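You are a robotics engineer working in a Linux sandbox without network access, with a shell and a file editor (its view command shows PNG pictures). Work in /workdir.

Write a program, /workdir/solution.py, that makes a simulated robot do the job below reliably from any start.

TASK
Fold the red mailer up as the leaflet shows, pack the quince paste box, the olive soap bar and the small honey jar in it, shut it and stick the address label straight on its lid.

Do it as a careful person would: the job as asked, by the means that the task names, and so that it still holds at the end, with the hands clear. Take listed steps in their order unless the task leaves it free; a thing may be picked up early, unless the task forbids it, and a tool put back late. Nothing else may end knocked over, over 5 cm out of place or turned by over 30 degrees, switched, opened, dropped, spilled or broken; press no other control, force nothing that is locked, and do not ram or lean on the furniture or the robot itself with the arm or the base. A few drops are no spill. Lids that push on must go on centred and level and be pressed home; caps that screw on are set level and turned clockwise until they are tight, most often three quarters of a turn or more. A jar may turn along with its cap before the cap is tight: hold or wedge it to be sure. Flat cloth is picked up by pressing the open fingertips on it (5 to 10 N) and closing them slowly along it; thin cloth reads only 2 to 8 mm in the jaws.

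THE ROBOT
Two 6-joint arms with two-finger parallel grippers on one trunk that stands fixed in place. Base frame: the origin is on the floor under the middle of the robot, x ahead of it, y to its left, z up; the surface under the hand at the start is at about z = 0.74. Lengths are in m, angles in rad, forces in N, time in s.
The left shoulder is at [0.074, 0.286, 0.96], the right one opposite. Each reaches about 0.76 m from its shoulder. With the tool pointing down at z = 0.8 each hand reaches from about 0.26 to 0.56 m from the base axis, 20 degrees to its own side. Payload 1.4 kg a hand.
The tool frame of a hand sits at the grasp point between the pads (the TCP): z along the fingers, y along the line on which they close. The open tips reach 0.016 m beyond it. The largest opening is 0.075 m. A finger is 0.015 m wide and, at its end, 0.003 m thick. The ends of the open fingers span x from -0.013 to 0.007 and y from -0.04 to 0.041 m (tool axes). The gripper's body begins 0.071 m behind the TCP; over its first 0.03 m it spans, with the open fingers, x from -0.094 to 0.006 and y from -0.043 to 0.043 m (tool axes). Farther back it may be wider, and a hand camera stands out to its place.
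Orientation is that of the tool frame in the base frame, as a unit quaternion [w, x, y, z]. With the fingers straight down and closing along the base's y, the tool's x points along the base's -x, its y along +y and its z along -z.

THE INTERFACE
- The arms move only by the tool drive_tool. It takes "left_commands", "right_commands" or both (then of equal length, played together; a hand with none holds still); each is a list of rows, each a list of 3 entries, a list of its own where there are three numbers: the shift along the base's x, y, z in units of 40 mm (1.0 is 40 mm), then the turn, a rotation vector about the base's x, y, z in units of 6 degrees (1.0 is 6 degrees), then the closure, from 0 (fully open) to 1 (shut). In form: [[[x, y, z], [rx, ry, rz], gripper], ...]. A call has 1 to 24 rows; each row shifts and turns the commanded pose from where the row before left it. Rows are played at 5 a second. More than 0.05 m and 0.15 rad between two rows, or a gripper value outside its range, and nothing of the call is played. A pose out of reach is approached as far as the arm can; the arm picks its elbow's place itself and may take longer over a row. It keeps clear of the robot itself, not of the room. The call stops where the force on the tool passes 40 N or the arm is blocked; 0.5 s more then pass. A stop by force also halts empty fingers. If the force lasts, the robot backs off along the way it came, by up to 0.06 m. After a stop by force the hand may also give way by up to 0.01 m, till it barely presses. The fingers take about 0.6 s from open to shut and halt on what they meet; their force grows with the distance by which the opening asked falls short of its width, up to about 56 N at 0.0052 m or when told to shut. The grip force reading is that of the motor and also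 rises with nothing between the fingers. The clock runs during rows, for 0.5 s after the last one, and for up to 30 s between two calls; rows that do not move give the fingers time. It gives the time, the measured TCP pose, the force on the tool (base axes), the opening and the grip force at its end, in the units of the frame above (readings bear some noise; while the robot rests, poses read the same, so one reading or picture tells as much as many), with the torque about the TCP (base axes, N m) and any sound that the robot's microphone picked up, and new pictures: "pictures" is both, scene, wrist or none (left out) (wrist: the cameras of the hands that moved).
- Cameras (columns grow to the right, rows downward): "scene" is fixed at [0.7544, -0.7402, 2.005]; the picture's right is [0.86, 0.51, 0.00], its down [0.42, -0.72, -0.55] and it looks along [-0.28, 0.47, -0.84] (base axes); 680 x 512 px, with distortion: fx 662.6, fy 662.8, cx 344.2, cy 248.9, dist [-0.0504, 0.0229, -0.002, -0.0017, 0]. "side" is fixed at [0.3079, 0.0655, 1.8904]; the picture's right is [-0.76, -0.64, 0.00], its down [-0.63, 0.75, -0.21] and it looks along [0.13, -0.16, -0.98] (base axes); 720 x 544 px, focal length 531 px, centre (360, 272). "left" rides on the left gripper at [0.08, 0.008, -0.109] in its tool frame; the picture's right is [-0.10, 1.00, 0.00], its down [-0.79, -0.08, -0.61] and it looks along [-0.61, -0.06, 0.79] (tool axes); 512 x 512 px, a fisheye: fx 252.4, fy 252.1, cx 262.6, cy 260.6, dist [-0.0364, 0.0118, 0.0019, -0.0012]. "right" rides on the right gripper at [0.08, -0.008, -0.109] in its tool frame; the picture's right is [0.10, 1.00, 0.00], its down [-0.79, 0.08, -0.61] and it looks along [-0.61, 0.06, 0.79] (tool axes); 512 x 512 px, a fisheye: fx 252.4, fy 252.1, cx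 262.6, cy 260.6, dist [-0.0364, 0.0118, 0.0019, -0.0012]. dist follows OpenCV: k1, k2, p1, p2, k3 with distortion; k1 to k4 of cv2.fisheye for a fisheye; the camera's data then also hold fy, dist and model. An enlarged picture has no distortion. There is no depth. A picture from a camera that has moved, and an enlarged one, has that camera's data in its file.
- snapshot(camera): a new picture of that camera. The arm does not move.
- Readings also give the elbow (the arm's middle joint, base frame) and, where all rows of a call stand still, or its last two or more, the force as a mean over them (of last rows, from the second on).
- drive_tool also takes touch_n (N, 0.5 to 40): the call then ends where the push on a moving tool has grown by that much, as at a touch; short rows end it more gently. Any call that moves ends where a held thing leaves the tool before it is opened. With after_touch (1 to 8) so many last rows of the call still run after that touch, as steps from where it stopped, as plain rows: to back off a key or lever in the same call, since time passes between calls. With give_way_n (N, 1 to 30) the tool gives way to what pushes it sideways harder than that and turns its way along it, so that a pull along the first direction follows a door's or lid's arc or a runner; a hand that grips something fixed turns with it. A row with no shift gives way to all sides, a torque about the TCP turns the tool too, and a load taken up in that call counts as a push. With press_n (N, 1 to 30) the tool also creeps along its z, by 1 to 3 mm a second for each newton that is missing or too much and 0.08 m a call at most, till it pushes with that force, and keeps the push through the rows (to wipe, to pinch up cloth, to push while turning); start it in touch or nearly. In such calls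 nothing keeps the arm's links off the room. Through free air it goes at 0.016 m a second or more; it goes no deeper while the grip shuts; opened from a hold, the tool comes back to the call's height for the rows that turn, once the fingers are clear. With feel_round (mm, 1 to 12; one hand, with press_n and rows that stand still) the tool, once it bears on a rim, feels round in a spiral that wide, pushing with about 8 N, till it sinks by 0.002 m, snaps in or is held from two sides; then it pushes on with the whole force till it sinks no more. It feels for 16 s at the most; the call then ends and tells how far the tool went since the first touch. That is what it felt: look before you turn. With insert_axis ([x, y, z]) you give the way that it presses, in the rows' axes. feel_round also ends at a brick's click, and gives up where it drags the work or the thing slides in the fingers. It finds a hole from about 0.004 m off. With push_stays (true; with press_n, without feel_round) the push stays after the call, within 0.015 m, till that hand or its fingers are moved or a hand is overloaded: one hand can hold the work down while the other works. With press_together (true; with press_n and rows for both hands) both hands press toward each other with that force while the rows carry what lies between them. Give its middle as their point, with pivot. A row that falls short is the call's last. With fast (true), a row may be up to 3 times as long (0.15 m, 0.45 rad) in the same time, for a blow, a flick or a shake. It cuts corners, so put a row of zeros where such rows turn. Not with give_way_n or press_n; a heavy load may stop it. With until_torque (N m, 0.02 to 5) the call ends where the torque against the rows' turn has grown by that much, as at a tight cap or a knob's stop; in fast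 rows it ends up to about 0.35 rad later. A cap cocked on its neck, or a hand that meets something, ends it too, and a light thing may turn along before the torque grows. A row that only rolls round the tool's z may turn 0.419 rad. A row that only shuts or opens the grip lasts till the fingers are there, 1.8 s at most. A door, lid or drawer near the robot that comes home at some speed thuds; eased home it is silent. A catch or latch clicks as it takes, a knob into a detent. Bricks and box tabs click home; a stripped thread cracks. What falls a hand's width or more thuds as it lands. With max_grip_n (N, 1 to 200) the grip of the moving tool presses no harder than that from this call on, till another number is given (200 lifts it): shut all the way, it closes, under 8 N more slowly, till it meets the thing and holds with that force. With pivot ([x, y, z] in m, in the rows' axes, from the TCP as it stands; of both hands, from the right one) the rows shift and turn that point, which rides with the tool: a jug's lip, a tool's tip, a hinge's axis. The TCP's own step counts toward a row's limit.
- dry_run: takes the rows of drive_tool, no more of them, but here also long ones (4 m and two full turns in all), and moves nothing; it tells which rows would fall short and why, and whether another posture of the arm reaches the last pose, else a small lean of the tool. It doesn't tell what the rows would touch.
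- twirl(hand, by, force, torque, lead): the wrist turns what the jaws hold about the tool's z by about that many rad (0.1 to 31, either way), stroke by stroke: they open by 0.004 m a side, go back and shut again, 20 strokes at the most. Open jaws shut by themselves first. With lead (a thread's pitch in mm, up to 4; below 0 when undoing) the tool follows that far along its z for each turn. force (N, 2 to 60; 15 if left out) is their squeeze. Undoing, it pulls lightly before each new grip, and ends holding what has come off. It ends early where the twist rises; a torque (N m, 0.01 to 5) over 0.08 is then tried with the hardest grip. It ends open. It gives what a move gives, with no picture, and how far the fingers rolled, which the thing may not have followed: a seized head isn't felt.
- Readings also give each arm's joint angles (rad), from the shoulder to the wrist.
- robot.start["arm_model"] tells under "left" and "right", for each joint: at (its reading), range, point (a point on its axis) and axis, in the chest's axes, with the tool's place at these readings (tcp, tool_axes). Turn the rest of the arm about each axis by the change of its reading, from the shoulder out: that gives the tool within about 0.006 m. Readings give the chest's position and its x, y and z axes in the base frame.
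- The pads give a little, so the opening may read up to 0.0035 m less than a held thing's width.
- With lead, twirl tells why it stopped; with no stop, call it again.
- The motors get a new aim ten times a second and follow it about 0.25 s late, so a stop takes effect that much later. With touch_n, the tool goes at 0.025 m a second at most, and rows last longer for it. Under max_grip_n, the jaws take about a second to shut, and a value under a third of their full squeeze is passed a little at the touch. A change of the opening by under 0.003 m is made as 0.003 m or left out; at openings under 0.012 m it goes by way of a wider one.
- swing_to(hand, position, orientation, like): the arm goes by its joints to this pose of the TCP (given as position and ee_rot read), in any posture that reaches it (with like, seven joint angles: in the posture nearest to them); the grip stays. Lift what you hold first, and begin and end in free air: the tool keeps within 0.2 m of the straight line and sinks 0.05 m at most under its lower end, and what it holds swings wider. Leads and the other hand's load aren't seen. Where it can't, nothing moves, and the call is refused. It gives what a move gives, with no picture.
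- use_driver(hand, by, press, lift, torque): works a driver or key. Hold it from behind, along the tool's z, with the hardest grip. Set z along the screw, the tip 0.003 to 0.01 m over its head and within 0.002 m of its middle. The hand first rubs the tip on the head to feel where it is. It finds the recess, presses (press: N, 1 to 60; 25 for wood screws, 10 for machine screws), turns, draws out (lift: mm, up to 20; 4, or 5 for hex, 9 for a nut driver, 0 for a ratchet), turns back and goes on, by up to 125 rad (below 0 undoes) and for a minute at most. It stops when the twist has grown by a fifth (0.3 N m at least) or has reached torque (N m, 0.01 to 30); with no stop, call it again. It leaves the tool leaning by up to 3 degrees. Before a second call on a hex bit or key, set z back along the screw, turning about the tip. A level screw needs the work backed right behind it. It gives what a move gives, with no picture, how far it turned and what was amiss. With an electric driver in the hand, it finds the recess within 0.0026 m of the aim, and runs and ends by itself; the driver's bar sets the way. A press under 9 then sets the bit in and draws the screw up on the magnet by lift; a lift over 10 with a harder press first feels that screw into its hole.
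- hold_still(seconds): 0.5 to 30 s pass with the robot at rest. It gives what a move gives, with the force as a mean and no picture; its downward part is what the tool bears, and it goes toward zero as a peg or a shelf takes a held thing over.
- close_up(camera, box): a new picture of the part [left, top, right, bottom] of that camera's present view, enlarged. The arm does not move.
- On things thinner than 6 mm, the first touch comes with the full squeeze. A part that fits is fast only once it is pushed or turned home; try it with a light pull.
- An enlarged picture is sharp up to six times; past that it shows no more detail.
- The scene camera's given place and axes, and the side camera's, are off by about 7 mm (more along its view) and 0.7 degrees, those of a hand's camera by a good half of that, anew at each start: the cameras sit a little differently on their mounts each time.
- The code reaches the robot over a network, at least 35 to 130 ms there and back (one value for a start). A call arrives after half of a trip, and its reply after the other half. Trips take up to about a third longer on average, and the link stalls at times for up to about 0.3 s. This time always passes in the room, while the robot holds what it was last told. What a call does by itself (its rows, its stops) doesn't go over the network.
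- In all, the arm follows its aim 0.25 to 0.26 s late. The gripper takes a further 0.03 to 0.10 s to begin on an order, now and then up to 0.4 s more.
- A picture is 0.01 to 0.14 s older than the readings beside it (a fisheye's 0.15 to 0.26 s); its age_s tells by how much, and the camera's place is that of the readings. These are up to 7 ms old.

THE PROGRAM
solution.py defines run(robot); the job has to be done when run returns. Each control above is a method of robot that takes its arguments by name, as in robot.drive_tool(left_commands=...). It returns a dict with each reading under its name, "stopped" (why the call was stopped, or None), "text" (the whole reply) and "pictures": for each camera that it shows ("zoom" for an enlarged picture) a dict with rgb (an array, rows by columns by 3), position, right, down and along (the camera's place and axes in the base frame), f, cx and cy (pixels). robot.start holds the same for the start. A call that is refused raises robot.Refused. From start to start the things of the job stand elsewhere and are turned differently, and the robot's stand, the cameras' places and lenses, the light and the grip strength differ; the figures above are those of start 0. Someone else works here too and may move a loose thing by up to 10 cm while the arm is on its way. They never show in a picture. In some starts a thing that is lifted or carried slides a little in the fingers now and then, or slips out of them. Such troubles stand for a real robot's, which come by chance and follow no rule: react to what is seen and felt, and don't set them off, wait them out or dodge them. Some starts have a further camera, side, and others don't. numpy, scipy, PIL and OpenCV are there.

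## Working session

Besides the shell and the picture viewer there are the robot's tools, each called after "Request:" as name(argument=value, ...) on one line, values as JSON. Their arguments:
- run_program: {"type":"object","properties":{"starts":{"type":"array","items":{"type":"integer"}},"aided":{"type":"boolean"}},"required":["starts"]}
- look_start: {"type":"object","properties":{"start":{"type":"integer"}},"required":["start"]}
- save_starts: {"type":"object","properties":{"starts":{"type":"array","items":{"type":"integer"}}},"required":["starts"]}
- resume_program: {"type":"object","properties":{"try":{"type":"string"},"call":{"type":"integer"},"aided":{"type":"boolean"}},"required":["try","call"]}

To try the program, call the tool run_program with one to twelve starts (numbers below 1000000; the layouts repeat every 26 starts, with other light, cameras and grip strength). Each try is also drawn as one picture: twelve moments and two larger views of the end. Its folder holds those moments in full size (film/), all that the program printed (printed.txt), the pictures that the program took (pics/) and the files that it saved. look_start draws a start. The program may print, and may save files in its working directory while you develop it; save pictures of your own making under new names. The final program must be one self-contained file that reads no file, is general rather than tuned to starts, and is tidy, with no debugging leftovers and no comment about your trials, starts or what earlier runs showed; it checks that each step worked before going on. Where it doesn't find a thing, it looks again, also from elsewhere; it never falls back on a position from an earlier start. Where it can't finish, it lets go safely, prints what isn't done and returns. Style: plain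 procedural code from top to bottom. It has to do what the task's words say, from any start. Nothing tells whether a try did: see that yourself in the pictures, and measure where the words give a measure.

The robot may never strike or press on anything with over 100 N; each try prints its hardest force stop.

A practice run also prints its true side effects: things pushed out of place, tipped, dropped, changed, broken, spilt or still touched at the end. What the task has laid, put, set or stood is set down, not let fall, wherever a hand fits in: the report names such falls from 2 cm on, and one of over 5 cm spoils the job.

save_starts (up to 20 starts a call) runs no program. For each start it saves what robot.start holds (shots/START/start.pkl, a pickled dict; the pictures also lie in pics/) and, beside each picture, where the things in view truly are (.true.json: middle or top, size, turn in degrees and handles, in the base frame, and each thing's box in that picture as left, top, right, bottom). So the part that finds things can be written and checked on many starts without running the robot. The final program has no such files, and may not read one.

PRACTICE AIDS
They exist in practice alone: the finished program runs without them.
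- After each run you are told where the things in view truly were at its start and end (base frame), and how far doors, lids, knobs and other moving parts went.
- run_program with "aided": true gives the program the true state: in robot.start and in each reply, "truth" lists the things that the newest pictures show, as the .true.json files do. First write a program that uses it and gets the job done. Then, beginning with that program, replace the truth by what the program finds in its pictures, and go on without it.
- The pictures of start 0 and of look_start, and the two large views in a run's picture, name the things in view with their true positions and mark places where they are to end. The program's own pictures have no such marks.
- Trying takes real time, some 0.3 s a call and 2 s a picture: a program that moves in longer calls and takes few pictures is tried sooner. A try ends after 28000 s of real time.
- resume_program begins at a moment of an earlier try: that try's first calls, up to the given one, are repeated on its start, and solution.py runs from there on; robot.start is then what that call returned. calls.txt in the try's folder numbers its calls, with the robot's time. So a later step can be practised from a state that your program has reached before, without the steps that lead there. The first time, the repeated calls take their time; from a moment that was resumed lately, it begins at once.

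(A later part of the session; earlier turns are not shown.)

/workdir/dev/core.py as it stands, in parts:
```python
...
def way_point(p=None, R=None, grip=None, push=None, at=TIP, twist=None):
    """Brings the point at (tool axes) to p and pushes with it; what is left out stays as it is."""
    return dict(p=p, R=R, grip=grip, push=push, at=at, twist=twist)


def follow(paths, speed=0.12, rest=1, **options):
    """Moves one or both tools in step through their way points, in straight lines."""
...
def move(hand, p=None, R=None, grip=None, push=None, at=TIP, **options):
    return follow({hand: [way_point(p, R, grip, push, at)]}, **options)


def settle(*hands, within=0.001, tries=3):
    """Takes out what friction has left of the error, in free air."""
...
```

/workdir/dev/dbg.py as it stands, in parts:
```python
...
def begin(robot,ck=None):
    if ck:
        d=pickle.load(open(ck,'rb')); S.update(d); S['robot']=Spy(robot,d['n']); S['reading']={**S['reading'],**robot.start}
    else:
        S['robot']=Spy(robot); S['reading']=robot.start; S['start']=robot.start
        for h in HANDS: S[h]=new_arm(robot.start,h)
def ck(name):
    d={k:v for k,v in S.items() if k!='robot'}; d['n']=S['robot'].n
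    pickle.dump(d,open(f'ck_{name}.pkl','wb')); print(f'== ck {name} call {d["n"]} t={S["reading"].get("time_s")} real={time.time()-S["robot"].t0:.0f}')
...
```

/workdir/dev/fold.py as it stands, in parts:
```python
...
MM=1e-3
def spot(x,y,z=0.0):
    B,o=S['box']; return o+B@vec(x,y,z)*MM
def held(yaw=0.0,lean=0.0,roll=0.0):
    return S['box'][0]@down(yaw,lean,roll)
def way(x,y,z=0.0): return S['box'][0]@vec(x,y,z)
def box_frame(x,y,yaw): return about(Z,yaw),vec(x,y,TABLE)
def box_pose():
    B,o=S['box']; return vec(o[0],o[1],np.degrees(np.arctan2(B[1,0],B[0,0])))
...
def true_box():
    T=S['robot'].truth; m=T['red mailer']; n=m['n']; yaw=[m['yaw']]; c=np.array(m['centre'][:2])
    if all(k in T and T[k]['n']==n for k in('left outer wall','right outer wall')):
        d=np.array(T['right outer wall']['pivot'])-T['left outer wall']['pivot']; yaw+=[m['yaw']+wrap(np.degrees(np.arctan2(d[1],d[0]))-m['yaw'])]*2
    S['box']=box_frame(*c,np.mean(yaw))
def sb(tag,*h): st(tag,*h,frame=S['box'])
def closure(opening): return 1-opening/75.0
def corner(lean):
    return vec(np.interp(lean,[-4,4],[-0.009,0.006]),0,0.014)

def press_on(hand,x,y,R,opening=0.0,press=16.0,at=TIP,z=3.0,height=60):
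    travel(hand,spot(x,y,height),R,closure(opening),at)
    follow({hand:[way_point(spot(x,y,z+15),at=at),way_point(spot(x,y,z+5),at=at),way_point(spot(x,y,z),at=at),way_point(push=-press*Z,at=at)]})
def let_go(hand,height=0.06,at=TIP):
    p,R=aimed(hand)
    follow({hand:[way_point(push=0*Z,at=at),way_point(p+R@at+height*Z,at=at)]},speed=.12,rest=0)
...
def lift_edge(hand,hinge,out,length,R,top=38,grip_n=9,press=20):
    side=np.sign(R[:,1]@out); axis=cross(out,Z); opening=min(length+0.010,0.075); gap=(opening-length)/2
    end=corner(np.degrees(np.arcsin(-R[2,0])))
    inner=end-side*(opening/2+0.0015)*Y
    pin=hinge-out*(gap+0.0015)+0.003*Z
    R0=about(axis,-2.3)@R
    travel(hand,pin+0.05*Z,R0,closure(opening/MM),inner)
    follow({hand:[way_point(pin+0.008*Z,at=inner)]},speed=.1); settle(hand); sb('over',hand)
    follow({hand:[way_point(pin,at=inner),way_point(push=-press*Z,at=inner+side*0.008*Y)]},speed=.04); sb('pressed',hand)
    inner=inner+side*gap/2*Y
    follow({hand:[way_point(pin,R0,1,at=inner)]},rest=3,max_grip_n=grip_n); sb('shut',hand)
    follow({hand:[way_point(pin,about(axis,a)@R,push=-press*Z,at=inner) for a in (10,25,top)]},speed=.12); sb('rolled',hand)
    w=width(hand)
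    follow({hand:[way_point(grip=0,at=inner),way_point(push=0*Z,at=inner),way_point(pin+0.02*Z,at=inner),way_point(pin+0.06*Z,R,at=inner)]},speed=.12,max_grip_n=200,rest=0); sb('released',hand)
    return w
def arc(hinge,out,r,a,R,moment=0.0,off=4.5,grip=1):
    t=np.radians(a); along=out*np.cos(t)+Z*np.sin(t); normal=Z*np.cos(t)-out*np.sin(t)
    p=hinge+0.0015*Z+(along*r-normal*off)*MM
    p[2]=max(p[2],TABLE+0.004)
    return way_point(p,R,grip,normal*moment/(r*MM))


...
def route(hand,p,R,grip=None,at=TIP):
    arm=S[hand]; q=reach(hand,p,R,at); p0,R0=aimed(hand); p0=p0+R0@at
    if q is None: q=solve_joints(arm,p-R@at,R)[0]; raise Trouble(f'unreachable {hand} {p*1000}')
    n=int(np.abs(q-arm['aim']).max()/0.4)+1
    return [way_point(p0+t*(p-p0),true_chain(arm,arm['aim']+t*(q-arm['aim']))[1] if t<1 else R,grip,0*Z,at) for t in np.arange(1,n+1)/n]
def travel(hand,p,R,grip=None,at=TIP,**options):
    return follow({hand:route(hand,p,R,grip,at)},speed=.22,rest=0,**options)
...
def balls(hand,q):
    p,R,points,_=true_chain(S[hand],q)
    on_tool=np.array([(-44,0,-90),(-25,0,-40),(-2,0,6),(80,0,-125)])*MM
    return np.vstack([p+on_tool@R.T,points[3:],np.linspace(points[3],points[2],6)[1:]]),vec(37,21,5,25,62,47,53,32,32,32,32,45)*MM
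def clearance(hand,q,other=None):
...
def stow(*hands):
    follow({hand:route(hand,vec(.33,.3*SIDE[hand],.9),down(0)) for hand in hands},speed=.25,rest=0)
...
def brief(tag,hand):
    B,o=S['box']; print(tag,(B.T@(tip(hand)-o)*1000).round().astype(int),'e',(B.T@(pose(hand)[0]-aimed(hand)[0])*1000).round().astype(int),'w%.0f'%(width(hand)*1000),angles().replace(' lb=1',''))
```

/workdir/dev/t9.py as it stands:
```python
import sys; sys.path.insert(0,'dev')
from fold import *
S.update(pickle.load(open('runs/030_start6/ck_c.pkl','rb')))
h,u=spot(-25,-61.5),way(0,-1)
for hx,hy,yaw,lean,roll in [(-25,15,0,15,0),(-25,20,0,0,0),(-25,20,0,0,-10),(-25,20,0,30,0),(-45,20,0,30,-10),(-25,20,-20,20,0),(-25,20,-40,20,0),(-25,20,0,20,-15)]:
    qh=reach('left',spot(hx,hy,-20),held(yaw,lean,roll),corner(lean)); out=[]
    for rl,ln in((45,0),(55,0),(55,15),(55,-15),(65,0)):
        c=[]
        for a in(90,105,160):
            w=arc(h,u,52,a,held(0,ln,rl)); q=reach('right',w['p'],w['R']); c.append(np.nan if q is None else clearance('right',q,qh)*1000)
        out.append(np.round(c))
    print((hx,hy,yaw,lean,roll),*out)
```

```bash
cd /workdir; python3 - <<'E'
s=open('dev/fold.py').read()
s=s.replace("[(-44,0,-90),(-25,0,-40),(-2,0,6),(80,0,-125)]","[(-44,0,-90),(-25,0,-40),(-2,0,6),(80,0,-115),(-64,65,-45),(-64,-65,-45)]").replace("vec(37,21,5,25,62,47,53,32,32,32,32,45)","vec(30,18,5,28,10,10,62,47,50,30,30,30,30,45)")
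open('dev/fold.py','w').write(s)
E
python3 dev/t9.py
cat > solution.py <<'E'
import sys
sys.path.insert(0,'/workdir/dev')
from fold import *
def lid_chain(B,lid,tk,d,roll,m=0):
    p=vec(61.5,1.5)
    for L,a in((63,B),(119.7,B+lid),(55.7-d,B+lid+tk)): t=np.radians(a); p=p+L*vec(np.cos(t),np.sin(t))
    n=vec(-np.sin(t),np.cos(t)); p=p-4.5*n
    return way_point(spot(0,p[0],max(p[1],4)),held(0,0,-roll),1,way(0,*n)*m)
@main
def run(robot):
    begin(robot,'/workdir/runs/027_start6/ck_b.pkl'); true_box()
    press_on('right',0,-35,held(0,0,40),z=5)
    h,u=spot(0,61.5),way(0,1)
    P=lambda r,a,roll,m=0: arc(h,u,r,a,held(0,0,-roll),m)
    follow({'left':[way_point(spot(0,315,50),held(0,0,-45),1),P(250,3,45)]},speed=.15,rest=0)
    follow({'left':[P(248,0,45),P(230,0,45)]},speed=.05,rest=0); brief(0,'left')
    follow({'left':[lid_chain(*x) for x in[(5,5,20,14,52,.5),(15,13,22,28,60,1),(35,28,20,28,60,1.5),(55,43,20,28,60,2),(68,53,20,28,55,2)]]},speed=.12,rest=0); brief('s1','left')
    follow({'left':[lid_chain(*x) for x in[(55,43,20,28,60),(35,28,20,28,65),(20,15,18,28,65)]]+[P(130,16,65)]},speed=.2,rest=0); brief('back','left')
    follow({'left':[P(52,18,65)]},speed=.1,rest=0); brief('in','left')
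    follow({'left':[P(52,40,65,.15),P(52,65,60,.25),P(52,90,50,.35)]},speed=.1,rest=0); brief('90','left')
    follow({'left':[P(52,110,42,.5),P(52,130,35,.7),P(52,152,30,.9)]},speed=.1,rest=0); brief('152','left')
    S['robot'].hold_still(seconds=5)
    follow({'left':[P(52,115,40),P(52,90,50),P(52,60,60),P(100,40,60)]},speed=.15,rest=0); brief('rel','left')
    let_go('right',.03); true_box()
    travel('right',spot(-25,-140,50),held(0,0,45),1)
    ck('c')
    follow({'left':route('left',spot(-190,120,160),held(0,25,-10),1)+[way_point(spot(-190,10,120)),way_point(spot(-40,10,100))]},speed=.2,rest=0); brief('in','left')
    press_on('left',-40,22,held(0,25,-10),at=corner(25)); brief('hold','left')
    h,u=spot(-25,-61.5),way(0,-1)
    P=lambda r,a,roll,m=0: arc(h,u,r,a,held(0,0,roll),m)
    follow({'right':[way_point(spot(-25,-140,50),held(0,0,45),1),P(75,10,45)]},speed=.15,rest=0)
    follow({'right':[P(73,0,45),P(54,0,45)]},speed=.05,rest=0); brief('under','right')
    follow({'right':[P(53,20,50,.1),P(52,40,55,.15),P(52,65,55,.25),P(52,90,55,.3)]},speed=.1); brief('90','right')
    follow({'right':[P(52,110,55,.4),P(52,130,55,.45),P(52,150,50,.5)]},speed=.1); brief('150','right')
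    S['robot'].hold_still(seconds=5)
    follow({'right':[P(52,120,50),P(52,90,50),P(60,60,45),P(100,60,45)]},speed=.15,rest=0); brief('rel','right')
    let_go('left',.1); true_box(); sb('end')
    ck('d')
E
```

```text
(-25, 15, 0, 15, 0) [11.  2.  1.] [23. 13.  3.] [24. 12.  3.] [ 24.  17. -11.] [36. 25.  5.]
(-25, 20, 0, 0, 0) [  2. -10. -22.] [17.  4. -9.] [30. 18. -3.] [ 6. -5. -9.] [32. 19.  6.]
(-25, 20, 0, 0, -10) [34. 21. -0.] [49. 36. 14.] [61. 49. 22.] [37. 25.  4.] [59. 51. 21.]
(-25, 20, 0, 30, 0) [ 27.  20. -16.] [27. 20. -8.] [29. 22.  2.] [ 26.  18. -10.] [28. 21.  0.]
(-45, 20, 0, 30, -10) [32. 21.  2.] [33. 22. 10.] [34. 23. 10.] [33. 21. 15.] [34. 23. 19.]
(-25, 20, -20, 20, 0) [ 10.   6. -23.] [ 11.   6. -22.] [ 13.   8. -14.] [ 9.  4. -9.] [ 12.   6. -13.]
(-25, 20, -40, 20, 0) [-1. -8.  3.] [ 0. -8.  2.] [ -1. -10. -12.] [ 1. -6. 14.] [ 1. -7.  5.]
(-25, 20, 0, 20, -15) [54. 45. 11.] [55. 46. 19.] [56. 47. 27.] [53. 41. 11.] [55. 46. 22.]
```

Request:
resume_program(try="027_start6", call=57, aided=true)

```text
start 6: the program ran to its end; ended at 176 s after 23 calls; force stops 0; side effects: none; picture: runs/032_start6/film.png
truly, at the start (base frame, m): red mailer middle [0.38, -0.051, 0.741], turned -84.0 degrees; quince paste box middle [0.555, 0.309, 0.749], turned 170.0 degrees; red mailer inside top [0.384, -0.051, 0.743], turned -84.0 degrees; olive soap bar middle [0.338, 0.341, 0.749], turned 68.0 degrees; small honey jar middle [0.404, -0.472, 0.759], turned -104.0 degrees; address label middle [0.532, -0.446, 0.815], turned -114.0 degrees; red mailer left front ear middle [0.276, 0.062, 0.741], turned to -0.0 degrees (shut 90.0, open 0.0); red mailer right inner wall middle [0.4, -0.249, 0.741], turned to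 0.0 degrees (shut 90.0, open 0.0); red mailer right wall top middle [0.397, -0.215, 0.741], turned to 0.0 degrees (shut 90.0, open 0.0); red mailer right outer wall middle [0.393, -0.18, 0.741], turned to 0.0 degrees (shut 90.0, open 0.0); red mailer right front ear middle [0.301, -0.182, 0.741], turned to -0.0 degrees (shut 90.0, open 0.0); red mailer left outer wall middle [0.367, 0.078, 0.741], turned to 0.0 degrees (shut 90.0, open 0.0); red mailer left wall top middle [0.363, 0.113, 0.741], turned to 0.0 degrees (shut 90.0, open 0.0); red mailer left inner wall middle [0.36, 0.147, 0.741], turned to 0.0 degrees (shut 90.0, open 0.0); red mailer front wall middle [0.288, -0.06, 0.741], turned to 0.0 degrees (shut 90.0, open 0.0); red mailer right back ear middle [0.484, -0.163, 0.741], turned to 0.0 degrees (shut 90.0, open 0.0)
truly, at the end (base frame, m): red mailer middle [0.403, -0.054, 0.741], turned -2.0 degrees; quince paste box middle [0.555, 0.309, 0.749], turned 170.0 degrees; red mailer inside top [0.403, -0.05, 0.743], turned -2.0 degrees; olive soap bar middle [0.338, 0.341, 0.749], turned 68.0 degrees; small honey jar middle [0.404, -0.472, 0.759], turned -104.0 degrees; address label middle [0.532, -0.446, 0.815], turned -114.0 degrees; red mailer lid middle [0.407, 0.043, 0.859], turned to -7.0 degrees (shut 90.0, open 0.0); red mailer front wall middle [0.401, -0.118, 0.773], turned to 85.2 degrees (shut 90.0, open 0.0); red mailer left lid wing middle [0.297, 0.048, 0.86], turned to 0.1 degrees (shut 90.0, open 0.0); red mailer back wall middle [0.406, 0.015, 0.772], turned to 76.5 degrees (shut 90.0, open 0.0); red mailer left front ear middle [0.279, -0.118, 0.771], turned to -11.8 degrees (shut 90.0, open 0.0); red mailer left back ear middle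 [0.286, 0.029, 0.769], turned to -20.9 degrees (shut 90.0, open 0.0); red mailer tuck flap middle [0.408, 0.065, 0.943], turned to 18.8 degrees (shut 90.0, open 0.0); red mailer left outer wall middle [0.273, -0.048, 0.741], turned to -0.0 degrees (shut 90.0, open 0.0); red mailer right lid wing middle [0.517, 0.039, 0.86], turned to 0.1 degrees (shut 90.0, open 0.0); red mailer left wall top middle [0.238, -0.047, 0.741], turned to -0.0 degrees (shut 90.0, open 0.0)
truly, parts that move: red mailer left front ear turns from 90 (shut) to 0 (open) degrees: -0 at the start, -27.9 to -0 on the way, -11.8 at the end; red mailer right inner wall turns from 90 (shut) to 0 (open) degrees: 0 at the start, 0 to 0 on the way, 0 at the end; red mailer right wall top turns from 90 (shut) to 0 (open) degrees: 0 at the start, 0 to 0 on the way, 0 at the end; red mailer right outer wall turns from 90 (shut) to 0 (open) degrees: 0 at the start, 0 to 0 on the way, 0 at the end; red mailer right front ear turns from 90 (shut) to 0 (open) degrees: -0 at the start, -27.9 to -0 on the way, -27.9 at the end; red mailer left outer wall turns from 90 (shut) to 0 (open) degrees: 0 at the start, 0 to 0.2 on the way, -0 at the end; red mailer left wall top turns from 90 (shut) to 0 (open) degrees: 0 at the start, 0 to 0 on the way, -0 at the end; red mailer left inner wall turns from 90 (shut) to 0 (open) degrees: 0 at the start, 0 to 0 on the way, 0 at the end
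0 [  0 297   5] e [0 6 1] w0 F=16 tk=14 box[402, -54, 741] y-2 t0
s1 [ -7   3 183] e [-6 -2 -1] w0 F=16 B=101 lid=10 tk=19 box[402, -54, 741] y-2 t0
back [ -7 188  30] e [-7  0 -3] w0 F=16 B=43 lid=1 tk=18 box[402, -54, 741] y-2 t0
in [ -5 112  13] e [-5  0 -1] w0 F=16 B=43 lid=1 box[402, -54, 741] y-2 t0
90 [ 0 52 64] e [  0 -13   9] w0 F=16 B=101 box[402, -54, 741] y-2 t0
152 [-1  9 41] e [-1 -8 10] w0 F=16 B=144 lb=-18 rb=-18 lid=-13 tk=11 box[402, -54, 741] y-2 t0
rel [  6 141  58] e [ 6  0 -4] w0 F=16 B=85 rb=-21 lid=-6 box[402, -54, 741] y-2 t0
== ck c call 70 t=151.9 real=43
in [-39   9  99] e [ 1 -1 -1] w0 F=16 B=85 lb=-21 lid=-6 tk=18 box[402, -54, 741] y-2 t0
hold [-38  24   5] e [-5  1 -1] w0 F=16 B=77 lb=-21 rb=-20 lid=-7 box[403, -54, 741] y-2 t0
under [ -28 -118    2] e [-3 -2 -2] w0 F=16 B=77 lb=-21 lid=-7 box[403, -54, 741] y-2 t0
90 [-27 -65  50] e [-2  1 -3] w0 F=91 B=77 lb=-21 lid=-7 box[403, -54, 741] y-2 t0
150 [-29 -24  30] e [-4 -5 -1] w0 F=143 B=77 lf=-16 rf=-16 lb=-21 lid=-7 box[403, -54, 741] y-2 t0
rel [ -21 -112   88] e [4 3 2] w0 F=85 B=76 lf=-12 lb=-21 rb=-20 lid=-7 box[403, -54, 741] y-2 t0
[80] end: F=85 B=76 lf=-12 lb=-21 lid=-7 tk=19 box[403, -54, 741] y-2 t0 
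== ck d call 80 t=175.6 real=72
```

```bash
cd /workdir; cp solution.py dev/exp_walls2.py; cat >> dev/fold.py <<'E'
OUT=dict(left=-1,right=1)
def at_side(hand,s,y,z): return spot(OUT[hand]*s,y,z)
def mirrored(hand,yaw=0,lean=0,roll=0): return held(90+OUT[hand]*yaw,lean,OUT[hand]*roll)
def hold_base(hand,s=45,press=14):
    R=mirrored(hand,0,30,35); at=corner(30)
    travel(hand,at_side(hand,s+60,-15,120),R,1,at)
    follow({hand:[way_point(at_side(hand,s+12,-10,30),at=at),way_point(at_side(hand,s+3,-10,10),at=at),way_point(at_side(hand,s,-10,5),at=at),way_point(push=-press*Z,at=at)]})
def leave_base(hand,s=45):
    at=corner(30)
    follow({hand:[way_point(push=0*Z,at=at),way_point(at_side(hand,s+12,-12,35),at=at),way_point(at_side(hand,s+70,-20,130),at=at)]},speed=.15,rest=0)
def ear_point(hand,end,e,lean,roll=45,push=0,r=44,off=6,z=13):
    t=np.radians(e); along=vec(np.cos(t),-end*np.sin(t)); n=vec(-np.sin(t),-end*np.cos(t))
    s,y=vec(95,end*61.5)+r*along-off*n
    return way_point(at_side(hand,s,y,z),mirrored(hand,0,lean,roll),1,way(OUT[hand]*n[0],n[1])*push)
E
cat > solution.py <<'E'
import sys
sys.path.insert(0,'/workdir/dev')
from fold import *
@main
def run(robot):
    begin(robot,'/workdir/runs/032_start6/ck_d.pkl'); true_box()
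    stow('right')
    R=held(0,15)
    travel('left',spot(0,-61.5,100),R,closure(40)); follow({'left':[way_point(spot(0,-61.5,33))]},speed=.1); settle('left')
    move('left',grip=1,max_grip_n=15,rest=3); brief('pinch','left')
    start=box_pose(); d=vec(.40,.03,-90)-start; path=[]
    for t in np.linspace(0,1,10)[1:]:
        S['box']=box_frame(*(start+t*d)); path.append(way_point(spot(0,-61.5,33),held(0,15)))
    follow({'left':path},speed=.15); settle('left'); brief('turned','left')
    move('left',grip=closure(30),max_grip_n=200); move('left',spot(0,-70,120)); true_box(); brief('off','left')
    stow('left')
    for hand in HANDS:
        lift_edge(hand,at_side(hand,168,-5,0),way(OUT[hand],0),.0603,mirrored(hand,0,30)); true_box()
        travel(hand,at_side(hand,200,-20,120),mirrored(hand,0,20,30),1)
    ck('e')
    hand='left'; hold_base('right'); brief('hold','right')
    E=lambda *a,**k: ear_point(hand,*a,**k)
    travel(hand,at_side(hand,170,-110,80),mirrored(hand,0,10,45),1)
    follow({hand:[E(-1,-35,10,off=22),E(-1,0,10,off=12),E(-1,30,10,push=1,off=10),E(-1,60,5,push=1.5),E(-1,90,0,push=2)]},speed=.12,rest=0); brief('ear90',hand)
    follow({hand:[E(-1,115,0,push=2.5),E(-1,145,0,push=3)]},speed=.12); brief('ear145',hand)
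    follow({hand:[E(-1,115,0),E(-1,90,0),E(-1,60,0),way_point(at_side(hand,190,0,70))]},speed=.15,rest=0); brief('rel',hand)
    follow({hand:[way_point(at_side(hand,190,115,70)),E(1,-35,0,off=22),E(1,0,0),E(1,30,10,push=1),E(1,60,25,push=1.5),E(1,90,35,push=2)]},speed=.12,rest=0); brief('ear90',hand)
    follow({hand:[E(1,115,35,push=2.5),E(1,145,35,push=3)]},speed=.12); brief('ear145',hand)
    follow({hand:[E(1,115,35),E(1,90,35),E(1,60,35),way_point(at_side(hand,190,0,70))]},speed=.15,rest=0,pictures='scene'); brief('rel',hand)
    ck('f')
E
```

```text
(no output)
```

Request:
resume_program(try="032_start6", call=80, aided=true)

```text
start 6: the program ran to its end; ended at 245 s after 39 calls; force stops 0; side effects: fp box is still touched; picture: runs/033_start6/film.png
truly, at the start (base frame, m): red mailer middle [0.38, -0.051, 0.741], turned -84.0 degrees; quince paste box middle [0.555, 0.309, 0.749], turned 170.0 degrees; red mailer inside top [0.384, -0.051, 0.743], turned -84.0 degrees; olive soap bar middle [0.338, 0.341, 0.749], turned 68.0 degrees; small honey jar middle [0.404, -0.472, 0.759], turned -104.0 degrees; address label middle [0.532, -0.446, 0.815], turned -114.0 degrees; red mailer left front ear middle [0.276, 0.062, 0.741], turned to -0.0 degrees (shut 90.0, open 0.0); red mailer right inner wall middle [0.4, -0.249, 0.741], turned to 0.0 degrees (shut 90.0, open 0.0); red mailer right wall top middle [0.397, -0.215, 0.741], turned to 0.0 degrees (shut 90.0, open 0.0); red mailer right outer wall middle [0.393, -0.18, 0.741], turned to 0.0 degrees (shut 90.0, open 0.0); red mailer right front ear middle [0.301, -0.182, 0.741], turned to -0.0 degrees (shut 90.0, open 0.0); red mailer left outer wall middle [0.367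, 0.078, 0.741], turned to 0.0 degrees (shut 90.0, open 0.0); red mailer left wall top middle [0.363, 0.113, 0.741], turned to 0.0 degrees (shut 90.0, open 0.0); red mailer left inner wall middle [0.36, 0.147, 0.741], turned to 0.0 degrees (shut 90.0, open 0.0); red mailer front wall middle [0.288, -0.06, 0.741], turned to 0.0 degrees (shut 90.0, open 0.0); red mailer right back ear middle [0.484, -0.163, 0.741], turned to 0.0 degrees (shut 90.0, open 0.0)
truly, at the end (base frame, m): red mailer middle [0.405, 0.037, 0.741], turned -90.0 degrees; quince paste box middle [0.555, 0.309, 0.749], turned 170.0 degrees; red mailer inside top [0.409, 0.037, 0.743], turned -90.0 degrees; olive soap bar middle [0.338, 0.341, 0.749], turned 68.0 degrees; small honey jar middle [0.404, -0.472, 0.759], turned -104.0 degrees; address label middle [0.532, -0.446, 0.815], turned -114.0 degrees; red mailer right outer wall middle [0.405, -0.093, 0.742], turned to 0.0 degrees (shut 90.0, open 0.0); red mailer left front ear middle [0.335, 0.159, 0.771], turned to -11.8 degrees (shut 90.0, open 0.0); red mailer front wall middle [0.341, 0.037, 0.773], turned to 85.1 degrees (shut 90.0, open 0.0); red mailer right front ear middle [0.335, -0.085, 0.771], turned to -11.8 degrees (shut 90.0, open 0.0); red mailer back wall middle [0.474, 0.037, 0.772], turned to 76.2 degrees (shut 90.0, open 0.0); red mailer right wall top middle [0.405, -0.128, 0.742], turned to 0.3 degrees (shut 90.0, open 0.0); red mailer right back ear middle [0.482, -0.084, 0.769], turned to -17.4 degrees (shut 90.0, open 0.0); red mailer left wall top middle [0.405, 0.202, 0.742], turned to 0.5 degrees (shut 90.0, open 0.0); red mailer left inner wall middle [0.404, 0.235, 0.749], turned to 12.8 degrees (shut 90.0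, open 0.0); red mailer left outer wall middle [0.405, 0.167, 0.742], turned to 0.0 degrees (shut 90.0, open 0.0)
truly, parts that move: red mailer left front ear turns from 90 (shut) to 0 (open) degrees: -0 at the start, -27.9 to -0 on the way, -11.8 at the end; red mailer right inner wall turns from 90 (shut) to 0 (open) degrees: 0 at the start, 0 to 36.3 on the way, 12.6 at the end; red mailer right wall top turns from 90 (shut) to 0 (open) degrees: 0 at the start, 0 to 6.8 on the way, 0.3 at the end; red mailer right outer wall turns from 90 (shut) to 0 (open) degrees: 0 at the start, -0.1 to 0.3 on the way, 0 at the end; red mailer right front ear turns from 90 (shut) to 0 (open) degrees: -0 at the start, -27.9 to -0 on the way, -11.8 at the end; red mailer left outer wall turns from 90 (shut) to 0 (open) degrees: 0 at the start, -0.1 to 0.2 on the way, 0 at the end; red mailer left wall top turns from 90 (shut) to 0 (open) degrees: 0 at the start, 0 to 6.5 on the way, 0.5 at the end; red mailer left inner wall turns from 90 (shut) to 0 (open) degrees: 0 at the start, 0 to 36.6 on the way, 12.8 at the end
2 lb=-21 lid=-7 box[404, -51, 742] y-2 t0
turned [ -1 -60  34] e [-1  2  1] w3 F=88 B=76 lf=-12 rf=-12 lb=-20 lid=-7 box[402, 32, 744] y-90 t2
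off [  2 -69 121] e [0 3 1] w30 F=85 B=76 lf=-12 rf=-12 lid=-7 tk=19 box[402, 32, 741] y-90 t0
[99] over: l [-197.9 1.3 12.8] e[ 0.4 -0.6 -0.7] r[-0.2 0. -0. ] F[ 2.2 4.1 -4. ] w70.4 F=85 B=76 lf=-12 lb=-20 lid=-7 box[403, 32, 742] y-90 t0 
[100] pressed: l [-199.7 -9.9 -0.4] e[ -1.3 -11.4 -5.6] r[-2.5 0.7 -0.2] F[ 3.5 -1.8 26.5] w69.8 F=85 B=76 lf=-12 lb=-20 lid=-7 box[403, 32, 741] y-90 t0 
[101] shut: l [-198.5 -9. 0.1] e[ -2.6 -10.5 -5.2] r[-2.3 0.8 -0.2] F[-2. -2.3 25.4] w63.7 F=85 B=76 lf=-12 lb=-20 lid=-7 box[403, 35, 742] y-90 t0 
[102] rolled: l [-182.9 -0.4 24.4] e[ 3. -2.2 -2.6] r[-0.7 -0.3 -0.1] F[-5.4 -4.1 21.3] w62.1 F=85 B=76 lf=-12 lb=-20 LT=6 LI=37 lid=-7 box[403, 35, 742] y-90 t0 
[103] released: l [-199.9 0.8 66. ] e[-4. -1. -1.] r[-0.4 1.3 0.3] F[ 2.8 6.3 -1.9] w74.9 F=85 B=76 lf=-12 lb=-20 LI=13 lid=-7 box[403, 35, 742] y-90 t0 
[109] over: r [198.2 1.6 13.1] e[-0.1 -0.3 -0.4] r[-0.3 -0. 0.2] F[ 3. -5.2 2.2] w70.1 lf=-12 rf=-12 rb=-17 LI=13 box[403, 35, 742] y-90 t0 
[110] pressed: r [203.7 -9. -1.4] e[ 5.1 -10.5 -6.5] r[-2.5 -1.7 0.4] F[ 1.7 -1.3 24.9] w70.1 lf=-12 rf=-12 rb=-17 LI=13 box[403, 35, 742] y-90 t0 
[111] shut: r [201.1 -5.8 0.3] e[ 5.1 -7.3 -5. ] r[-2.2 -1.6 0.7] F[ 4.7 -3.5 24.2] w66.6 lf=-12 rf=-12 rb=-17 LI=13 box[403, 34, 742] y-90 t0 
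[112] rolled: r [184.6 -2.3 23.8] e[-1.4 -4. -3.2] r[-1.4 -0.3 -0.1] F[ 3.8 -2.5 21.7] w61.8 lf=-12 rf=-12 rb=-17 LI=13 RT=7 RI=36 box[403, 34, 742] y-90 t0 
[113] released: r [199.5 0.4 66. ] e[ 3.5 -1.5 -0.9] r[-0.1 -1.2 -0.4] F[-3.6 5.5 -1.1] w74.9 lf=-12 rf=-12 rb=-17 LI=13 RI=13 box[403, 34, 742] y-90 t0 
== ck e call 114 t=237.7 real=65
hold [54 -7  2] e [ 6 -4 -6] w0 F=85 B=76 lf=-12 rf=-12 rb=-17 LI=13 RI=13 box[405, 37, 741] y-90 t0
  !! call 118 left hand out of reach, approached as far as the arm can: row 2 (row 2: the arm would meet the robot's body; short by 0.022 m and 0.0 rad)
  File "solution.py", line 24, in run
    follow({hand:[E(-1,-35,10,off=22),E(-1,0,10,off=12),E(-1,30,10,push=1,off=10),E(-1,60,5,push=1.5),E(-1,90,0,push=2)]},speed=.12,rest=0); brief('ear90',hand)
    ~~~~~~^^^^^^^^^^^^^^^^^^^^^^^^^^^^^^^^^^^^^^^^^^^^^^^^^^^^^^^^^^^^^^^^^^^^^^^^^^^^^^^^^^^^^^^^^^^^^^^^^^^^^^^^^^^^^^^^^^^^^^^^^^^^^^^^^
  File "/workdir/dev/core.py", line 256, in follow
    return send(orders, grips, **options)
 Balked('the arm was held up')
```

```bash
cd /workdir; sed -i 's/vec(.40,.03,-90)/vec(.43,.03,-90)/; s/E(-1,-35,10,off=22),E(-1,0,10,off=12),E(-1,30,10,push=1,off=10),E(-1,60,5,push=1.5)/E(-1,-30,0,off=22),E(-1,0,0,off=14),E(-1,30,0,push=1,off=10),E(-1,60,0,push=1.5)/; s/at_side(hand,170,-110,80),mirrored(hand,0,10,45)/at_side(hand,170,-110,80),mirrored(hand,0,0,45)/' solution.py
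sed -i "s/settle(hand); sb('over',hand)/settle(hand)/; s/; sb('pressed',hand)//; s/; sb('shut',hand)//; s/sb('rolled',hand)/brief('rolled',hand)/; s/; sb('released',hand)//" dev/fold.py; grep -c "sb(" dev/fold.py; grep -n "vec(.43" solution.py
```

```text
4
11:    start=box_pose(); d=vec(.43,.03,-90)-start; path=[]
```

Request:
resume_program(try="032_start6", call=80, aided=true)

```text
start 6: the program ran to its end; ended at 258 s after 43 calls; force stops 0; side effects: fp box is still touched; picture: runs/034_start6/film.png
truly, at the start (base frame, m): red mailer middle [0.38, -0.051, 0.741], turned -84.0 degrees; quince paste box middle [0.555, 0.309, 0.749], turned 170.0 degrees; red mailer inside top [0.384, -0.051, 0.743], turned -84.0 degrees; olive soap bar middle [0.338, 0.341, 0.749], turned 68.0 degrees; small honey jar middle [0.404, -0.472, 0.759], turned -104.0 degrees; address label middle [0.532, -0.446, 0.815], turned -114.0 degrees; red mailer left front ear middle [0.276, 0.062, 0.741], turned to -0.0 degrees (shut 90.0, open 0.0); red mailer right inner wall middle [0.4, -0.249, 0.741], turned to 0.0 degrees (shut 90.0, open 0.0); red mailer right wall top middle [0.397, -0.215, 0.741], turned to 0.0 degrees (shut 90.0, open 0.0); red mailer right outer wall middle [0.393, -0.18, 0.741], turned to 0.0 degrees (shut 90.0, open 0.0); red mailer right front ear middle [0.301, -0.182, 0.741], turned to -0.0 degrees (shut 90.0, open 0.0); red mailer left outer wall middle [0.367, 0.078, 0.741], turned to 0.0 degrees (shut 90.0, open 0.0); red mailer left wall top middle [0.363, 0.113, 0.741], turned to 0.0 degrees (shut 90.0, open 0.0); red mailer left inner wall middle [0.36, 0.147, 0.741], turned to 0.0 degrees (shut 90.0, open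 0.0); red mailer front wall middle [0.288, -0.06, 0.741], turned to 0.0 degrees (shut 90.0, open 0.0); red mailer right back ear middle [0.484, -0.163, 0.741], turned to 0.0 degrees (shut 90.0, open 0.0)
truly, at the end (base frame, m): red mailer middle [0.437, 0.025, 0.741], turned -89.0 degrees; quince paste box middle [0.555, 0.309, 0.749], turned 170.0 degrees; red mailer inside top [0.441, 0.025, 0.743], turned -89.0 degrees; olive soap bar middle [0.338, 0.341, 0.749], turned 68.0 degrees; small honey jar middle [0.404, -0.472, 0.759], turned -104.0 degrees; address label middle [0.532, -0.446, 0.815], turned -114.0 degrees; red mailer left inner wall middle [0.433, 0.223, 0.75], turned to 15.6 degrees (shut 90.0, open 0.0); red mailer right outer wall middle [0.44, -0.105, 0.742], turned to 0.0 degrees (shut 90.0, open 0.0); red mailer front wall middle [0.369, 0.023, 0.772], turned to 77.5 degrees (shut 90.0, open 0.0); red mailer left wall top middle [0.434, 0.189, 0.742], turned to 0.0 degrees (shut 90.0, open 0.0); red mailer right front ear middle [0.366, -0.099, 0.77], turned to -11.7 degrees (shut 90.0, open 0.0); red mailer left outer wall middle [0.435, 0.155, 0.741], turned to -0.0 degrees (shut 90.0, open 0.0); red mailer right wall top middle [0.44, -0.14, 0.742], turned to 0.6 degrees (shut 90.0, open 0.0); red mailer back wall middle [0.513, 0.026, 0.77], turned to 62.8 degrees (shut 90.0, open 0.0); red mailer right back ear middle [0.519, -0.096, 0.766], turned to -9.3 degrees (shut 90.0, open 0.0); red mailer left front ear middle [0.394, 0.119, 0.777], turned to 88.7 degrees (shut 90.0, open 0.0)
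truly, parts that move: red mailer left front ear turns from 90 (shut) to 0 (open) degrees: -0 at the start, -11.8 to 171.9 on the way, 88.7 at the end; red mailer right inner wall turns from 90 (shut) to 0 (open) degrees: 0 at the start, 0 to 35.9 on the way, 12.2 at the end; red mailer right wall top turns from 90 (shut) to 0 (open) degrees: 0 at the start, 0 to 7.2 on the way, 0.6 at the end; red mailer right outer wall turns from 90 (shut) to 0 (open) degrees: 0 at the start, -0.1 to 0 on the way, 0 at the end; red mailer right front ear turns from 90 (shut) to 0 (open) degrees: -0 at the start, -11.8 to -0 on the way, -11.7 at the end; red mailer left outer wall turns from 90 (shut) to 0 (open) degrees: 0 at the start, -0.1 to 1.9 on the way, -0 at the end; red mailer left wall top turns from 90 (shut) to 0 (open) degrees: 0 at the start, -0.1 to 2.1 on the way, 0 at the end; red mailer left inner wall turns from 90 (shut) to 0 (open) degrees: 0 at the start, 0 to 39.9 on the way, 15.6 at the end
pinch [ -5 -58  32] e [-5  3 -1] w3 F=89 B=76 lf=-12 rf=-12 lb=-21 lid=-7 box[402, -48, 742] y-2 t0
turned [  1 -60  33] e [0 1 0] w3 F=90 B=76 lf=-12 rf=-12 lb=-16 LO=2 lid=-7 box[432, 23, 745] y-90 t2
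off [ -5 -74 120] e [ 2 -1  0] w30 F=85 B=76 lf=-12 rf=-12 lb=-16 lid=-7 tk=19 box[433, 23, 742] y-90 t0
rolled [-182    3   24] e [ 4  1 -3] w60 F=85 B=76 lf=-12 lb=-16 LT=2 LI=40 lid=-7 box[433, 23, 742] y-89 t0
rolled [184  -1  24] e [-2 -3 -3] w62 lf=-12 rf=-12 rb=-20 LI=16 RT=7 RI=36 box[433, 22, 742] y-90 t0
== ck e call 114 t=238.5 real=61
hold [54 -7  2] e [ 7 -4 -6] w0 F=85 B=76 lf=-12 rf=-12 rb=-20 LI=16 RT=1 RI=12 box[435, 24, 741] y-90 t0
ear90 [-98 -20  14] e [ 3 -2  1] w0 F=88 B=76 lf=94 rf=-12 lb=-16 LI=16 RT=1 box[435, 24, 741] y-90 t0
ear145 [-58 -46  11] e [  5 -14  -2] w0 F=80 B=76 lf=172 rf=-12 lb=-16 rb=-20 RT=1 box[435, 24, 741] y-89 t0
rel [-190    2   69] e [ 0  2 -1] w0 F=80 B=76 lf=89 rf=-12 rb=-20 LI=16 RT=1 box[435, 24, 741] y-89 t0
ear90 [-100    6    8] e [  1 -11  -4] w0 F=80 B=75 lf=89 rf=-12 lb=83 LI=16 RT=1 box[434, 24, 741] y-88 t0
ear145 [-61  37  15] e [2 6 2] w0 F=80 B=52 lf=98 rf=-1234 rb=-6 RT=1 box[437, 24, 741] y-89 t0
rel [-191    6   72] e [-1  5  2] w0 F=78 B=63 lf=89 rf=-12 rb=-9 LI=16 RT=1 box[437, 25, 741] y-89 t0
== ck f call 123 t=258.4 real=90
```

```bash
cd /workdir; cp solution.py dev/exp_carry.py; python3 - <<'E'
s=open('dev/fold.py').read()
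s=s.replace(".replace(' lb=1','')","")
a=s.index('def ear_point')
s=s[:a]+'''def ear_point(hand,end,e,lean,push=0,off=5,r=44,h=24,wall=80,roll=45):
    t,w=np.radians([e,wall]); up=vec(0,end*np.cos(w),np.sin(w)); inward=vec(0,-end*np.sin(w),np.cos(w))
    along=X*np.cos(t)+inward*np.sin(t); n=inward*np.cos(t)-X*np.sin(t)
    p=vec(95,end*61.5,1.5)+h*up+r*along-off*n
    return way_point(at_side(hand,*p),mirrored(hand,0,lean,roll),1,way(OUT[hand]*n[0],*n[1:])*push)
def fold_ears(hand,top=155):
    E=lambda *a,**k: ear_point(hand,*a,**k)
    travel(hand,at_side(hand,170,-110,80),mirrored(hand,0,0,45),1)
    follow({hand:[E(-1,-30,0,off=22),E(-1,0,0,off=14),E(-1,30,0,off=10),E(-1,60,0,.5),E(-1,90,0,1),E(-1,120,0,1),E(-1,top,0,1)]},speed=.12,rest=3); brief('front',hand)
    follow({hand:[E(-1,120,0),E(-1,90,0),E(-1,60,0),way_point(at_side(hand,190,0,70))]},speed=.18,rest=0)
    follow({hand:[way_point(at_side(hand,190,115,70)),E(1,-30,0,off=18),E(1,0,0),E(1,30,10),E(1,60,25,.5),E(1,90,35,1),E(1,120,35,1),E(1,top,35,1)]},speed=.12,rest=3); brief('back',hand)
    follow({hand:[E(1,120,35),E(1,90,35),E(1,60,35),way_point(at_side(hand,190,0,90))]},speed=.18,rest=0); brief('rel',hand)
def side_point(hand,outer,top,inner,r,off=4.5):
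    p=vec(98.3,1.5)
    for L,a in((63,outer),(6.7,outer+top),(r,outer+top+inner)): t=np.radians(a); p=p+L*vec(np.cos(t),np.sin(t))
    n=vec(-np.sin(t),np.cos(t)); return p-off*n,n
def fork(hand,s,z,opening,lean,roll,push=(0,0),y=-3):
    at=corner(lean)+OUT[hand]*opening/2*MM*Y*FORK
    return way_point(at_side(hand,s,y,z),mirrored(hand,0,lean,roll),closure(opening),way(OUT[hand]*push[0],0,push[1]),at)
FORK=1
'''
open('dev/fold.py','w').write(s)
E
cat > solution.py <<'E'
import sys
sys.path.insert(0,'/workdir/dev')
from fold import *
@main
def run(robot):
    begin(robot,'/workdir/runs/034_start6/ck_e.pkl'); true_box()
    hold_base('right'); true_box(); fold_ears('left'); leave_base('right')
    hold_base('left',press=16); true_box(); fold_ears('right')
    ck('f')
    hand='right'; print(mirrored(hand)[:,1]@way(OUT[hand],0))
    F=lambda *a,**k: fork(hand,*a,**k)
    follow({hand:[F(250,50,0,15,45),F(243,12,0,15,45)]},speed=.15,rest=0)
    follow({hand:[F(241,4,0,15,45),F(220,4,0,15,45)]},speed=.05,rest=0); brief('under',hand)
    for o,t,i,r,roll,m in[(8,4,16,48,50,.5),(25,10,18,42,55,1),(45,15,22,42,55,1.5),(60,20,28,42,50,2)]:
        p,n=side_point(hand,o,t,i,r); follow({hand:[F(*p,0,25,roll,n*m)]},speed=.12,rest=0); brief((o,t,i),hand)
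    for s,z,w,roll in[(86,95,55,45),(54,76,55,33),(57,46,46,15),(73,27,28,0)]:
        follow({hand:[F(s,z,w,30,roll)]},speed=.1); brief((s,z,w),hand)
    follow({hand:[F(90,25,9,30,0)]},speed=.05,rest=3,pictures='both'); brief('pinch',hand)
    ck('g')
E
```

```text
(no output)
```

```bash
cd /workdir; python3 - <<'E'
import sys; sys.path.insert(0,'dev')
from fold import *
S.update(pickle.load(open('runs/034_start6/ck_e.pkl','rb')))
for hand in HANDS: print(hand, mirrored(hand)[:,1]@way(OUT[hand],0))
E
```

```text
left 1.0
right -1.0
```

Request:
resume_program(try="034_start6", call=114, aided=true)

```text
start 6: the program ran to its end; ended at 270 s after 12 calls; force stops 1, the hardest at 40 N; side effects: fp box right front ear is still touched; fp box left front ear is still touched; picture: runs/035_start6/film.png
truly, at the start (base frame, m): red mailer middle [0.38, -0.051, 0.741], turned -84.0 degrees; quince paste box middle [0.555, 0.309, 0.749], turned 170.0 degrees; red mailer inside top [0.384, -0.051, 0.743], turned -84.0 degrees; olive soap bar middle [0.338, 0.341, 0.749], turned 68.0 degrees; small honey jar middle [0.404, -0.472, 0.759], turned -104.0 degrees; address label middle [0.532, -0.446, 0.815], turned -114.0 degrees; red mailer left front ear middle [0.276, 0.062, 0.741], turned to -0.0 degrees (shut 90.0, open 0.0); red mailer right inner wall middle [0.4, -0.249, 0.741], turned to 0.0 degrees (shut 90.0, open 0.0); red mailer right wall top middle [0.397, -0.215, 0.741], turned to 0.0 degrees (shut 90.0, open 0.0); red mailer right outer wall middle [0.393, -0.18, 0.741], turned to 0.0 degrees (shut 90.0, open 0.0); red mailer right front ear middle [0.301, -0.182, 0.741], turned to -0.0 degrees (shut 90.0, open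 0.0); red mailer left outer wall middle [0.367, 0.078, 0.741], turned to 0.0 degrees (shut 90.0, open 0.0); red mailer left wall top middle [0.363, 0.113, 0.741], turned to 0.0 degrees (shut 90.0, open 0.0); red mailer left inner wall middle [0.36, 0.147, 0.741], turned to 0.0 degrees (shut 90.0, open 0.0); red mailer front wall middle [0.288, -0.06, 0.741], turned to 0.0 degrees (shut 90.0, open 0.0); red mailer right back ear middle [0.484, -0.163, 0.741], turned to 0.0 degrees (shut 90.0, open 0.0)
truly, at the end (base frame, m): red mailer middle [0.418, 0.052, 0.741], turned -88.0 degrees; quince paste box middle [0.555, 0.309, 0.749], turned 170.0 degrees; olive soap bar middle [0.338, 0.341, 0.749], turned 68.0 degrees; small honey jar middle [0.404, -0.472, 0.759], turned -104.0 degrees; address label middle [0.532, -0.446, 0.815], turned -114.0 degrees; red mailer right front ear middle [0.385, -0.058, 0.772], turned to 62.1 degrees (shut 90.0, open 0.0); red mailer right outer wall middle [0.424, -0.078, 0.742], turned to 0.2 degrees (shut 90.0, open 0.0); red mailer back wall middle [0.487, 0.055, 0.772], turned to 76.5 degrees (shut 90.0, open 0.0); red mailer right wall top middle [0.425, -0.113, 0.742], turned to 0.5 degrees (shut 90.0, open 0.0); red mailer right inner wall middle [0.427, -0.147, 0.749], turned to 12.2 degrees (shut 90.0, open 0.0); red mailer left front ear middle [0.38, 0.142, 0.772], turned to 96.2 degrees (shut 90.0, open 0.0); red mailer front wall middle [0.356, 0.049, 0.773], turned to 89.4 degrees (shut 90.0, open 0.0); red mailer left back ear middle [0.47, 0.174, 0.774], turned to 24.4 degrees (shut 90.0, open 0.0); red mailer left outer wall middle [0.412, 0.181, 0.742], turned to 0.3 degrees (shut 90.0, open 0.0); red mailer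 right back ear middle [0.501, -0.066, 0.769], turned to -20.2 degrees (shut 90.0, open 0.0); red mailer lid middle [0.515, 0.056, 0.859], turned to -6.6 degrees (shut 90.0, open 0.0)
truly, parts that move: red mailer left front ear turns from 90 (shut) to 0 (open) degrees: -0 at the start, -11.8 to 164.6 on the way, 96.2 at the end; red mailer right inner wall turns from 90 (shut) to 0 (open) degrees: 0 at the start, 0 to 35.9 on the way, 12.2 at the end; red mailer right wall top turns from 90 (shut) to 0 (open) degrees: 0 at the start, 0 to 7.2 on the way, 0.5 at the end; red mailer right outer wall turns from 90 (shut) to 0 (open) degrees: 0 at the start, -0.1 to 0.2 on the way, 0.2 at the end; red mailer right front ear turns from 90 (shut) to 0 (open) degrees: -0 at the start, -11.8 to 63.3 on the way, 62.1 at the end; red mailer left outer wall turns from 90 (shut) to 0 (open) degrees: 0 at the start, -0.1 to 1.9 on the way, 0.3 at the end; red mailer left wall top turns from 90 (shut) to 0 (open) degrees: 0 at the start, -0.1 to 2.1 on the way, -0.1 at the end; red mailer left inner wall turns from 90 (shut) to 0 (open) degrees: 0 at the start, 0 to 39.9 on the way, 15.6 at the end
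front [-56 -48  26] e [ 1 -5 -3] w0 F=74 B=76 lf=165 rf=-12 lb=-16 rb=-20 RT=1 box[435, 24, 741] y-90 t0
back [-56  50  33] e [1 7 3] w0 F=74 B=78 lf=87 rf=-12 lb=25 rb=-20 RT=1 box[435, 24, 741] y-90 t0
rel [-192    8   93] e [-2  8  3] w0 F=74 B=78 rf=-12 lb=25 rb=-20 LI=16 RT=1 box[435, 24, 741] y-90 t0
  !! call 126 stopped stopped in row 16 (left hand): the force on the tool passed its limit at 40 N (the readings are from after the stop); the commanded pose is now the measured one
  File "solution.py", line 8, in run
    hold_base('left',press=16); true_box(); fold_ears('right')
                                            ~~~~~~~~~^^^^^^^^^
  File "/workdir/dev/fold.py", line 145, in fold_ears
    follow({hand:[E(-1,-30,0,off=22),E(-1,0,0,off=14),E(-1,30,0,off=10),E(-1,60,0,.5),E(-1,90,0,1),E(-1,120,0,1),E(-1,top,0,1)]},speed=.12,rest=3); brief('front',hand)
    ~~~~~~^^^^^^^^^^^^^^^^^^^^^^^^^^^^^^^^^^^^^^^^^^^^^^^^^^^^^^^^^^^^^^^^^^^^^^^^^^^^^^^^^^^^^^^^^^^^^^^^^^^^^^^^^^^^^^^^^^^^^^^^^^^^^^^^^^^^^^^^
 Balked('the arm was held up')
```

```bash
cd /workdir; python3 - <<'E'
s=open('dev/fold.py').read()
s=s.replace("def ear_point(hand,end,e,lean,push=0,off=5,r=44,h=24,wall=80,roll=45):","def ear_point(hand,end,e,lean,push=0,off=0,r=33,h=20,wall=78,roll=45):")
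s=s.replace("+r*along-off*n\n","+r*along-(off+1.5+3*abs(n[0])+7*abs(n[1]))*n\n")
s=s.replace("E(-1,-30,0,off=22),E(-1,0,0,off=14),E(-1,30,0,off=10),E(-1,60,0,.5),E(-1,90,0,1),E(-1,120,0,1),E(-1,top,0,1)","E(-1,-30,0,off=22),E(-1,0,0,off=10),E(-1,30,0,off=5),E(-1,60,0,.5),E(-1,90,0,1),E(-1,120,0,1),E(-1,top,0,1)").replace("E(1,-30,0,off=18)","E(1,-30,0,off=12)")
s=s.replace("def hold_base(hand,s=45,press=14):\n    R=mirrored(hand,0,30,35); at=corner(30)\n    travel(hand,at_side(hand,s+60,-15,120),R,1,at)","def hold_base(hand,s=25,press=14):\n    R=mirrored(hand,0,25,25); at=corner(30)\n    travel(hand,at_side(hand,s+35,-15,110),R,1,at)")
s=s.replace("at_side(hand,s+12,-10,30),at=at),way_point(at_side(hand,s+3,-10,10),at=at),way_point(at_side(hand,s,-10,5)","at_side(hand,s+6,-3,30),at=at),way_point(at_side(hand,s+1,0,10),at=at),way_point(at_side(hand,s,0,5)")
s=s.replace("def leave_base(hand,s=45):","def leave_base(hand,s=25):").replace("at_side(hand,s+12,-12,35),at=at),way_point(at_side(hand,s+70,-20,130)","at_side(hand,s+6,-5,35),at=at),way_point(at_side(hand,s+35,-15,110),at=at),way_point(at_side(hand,s+130,-20,130)")
open('dev/fold.py','w').write(s)
E
```

```text
(no output)
```

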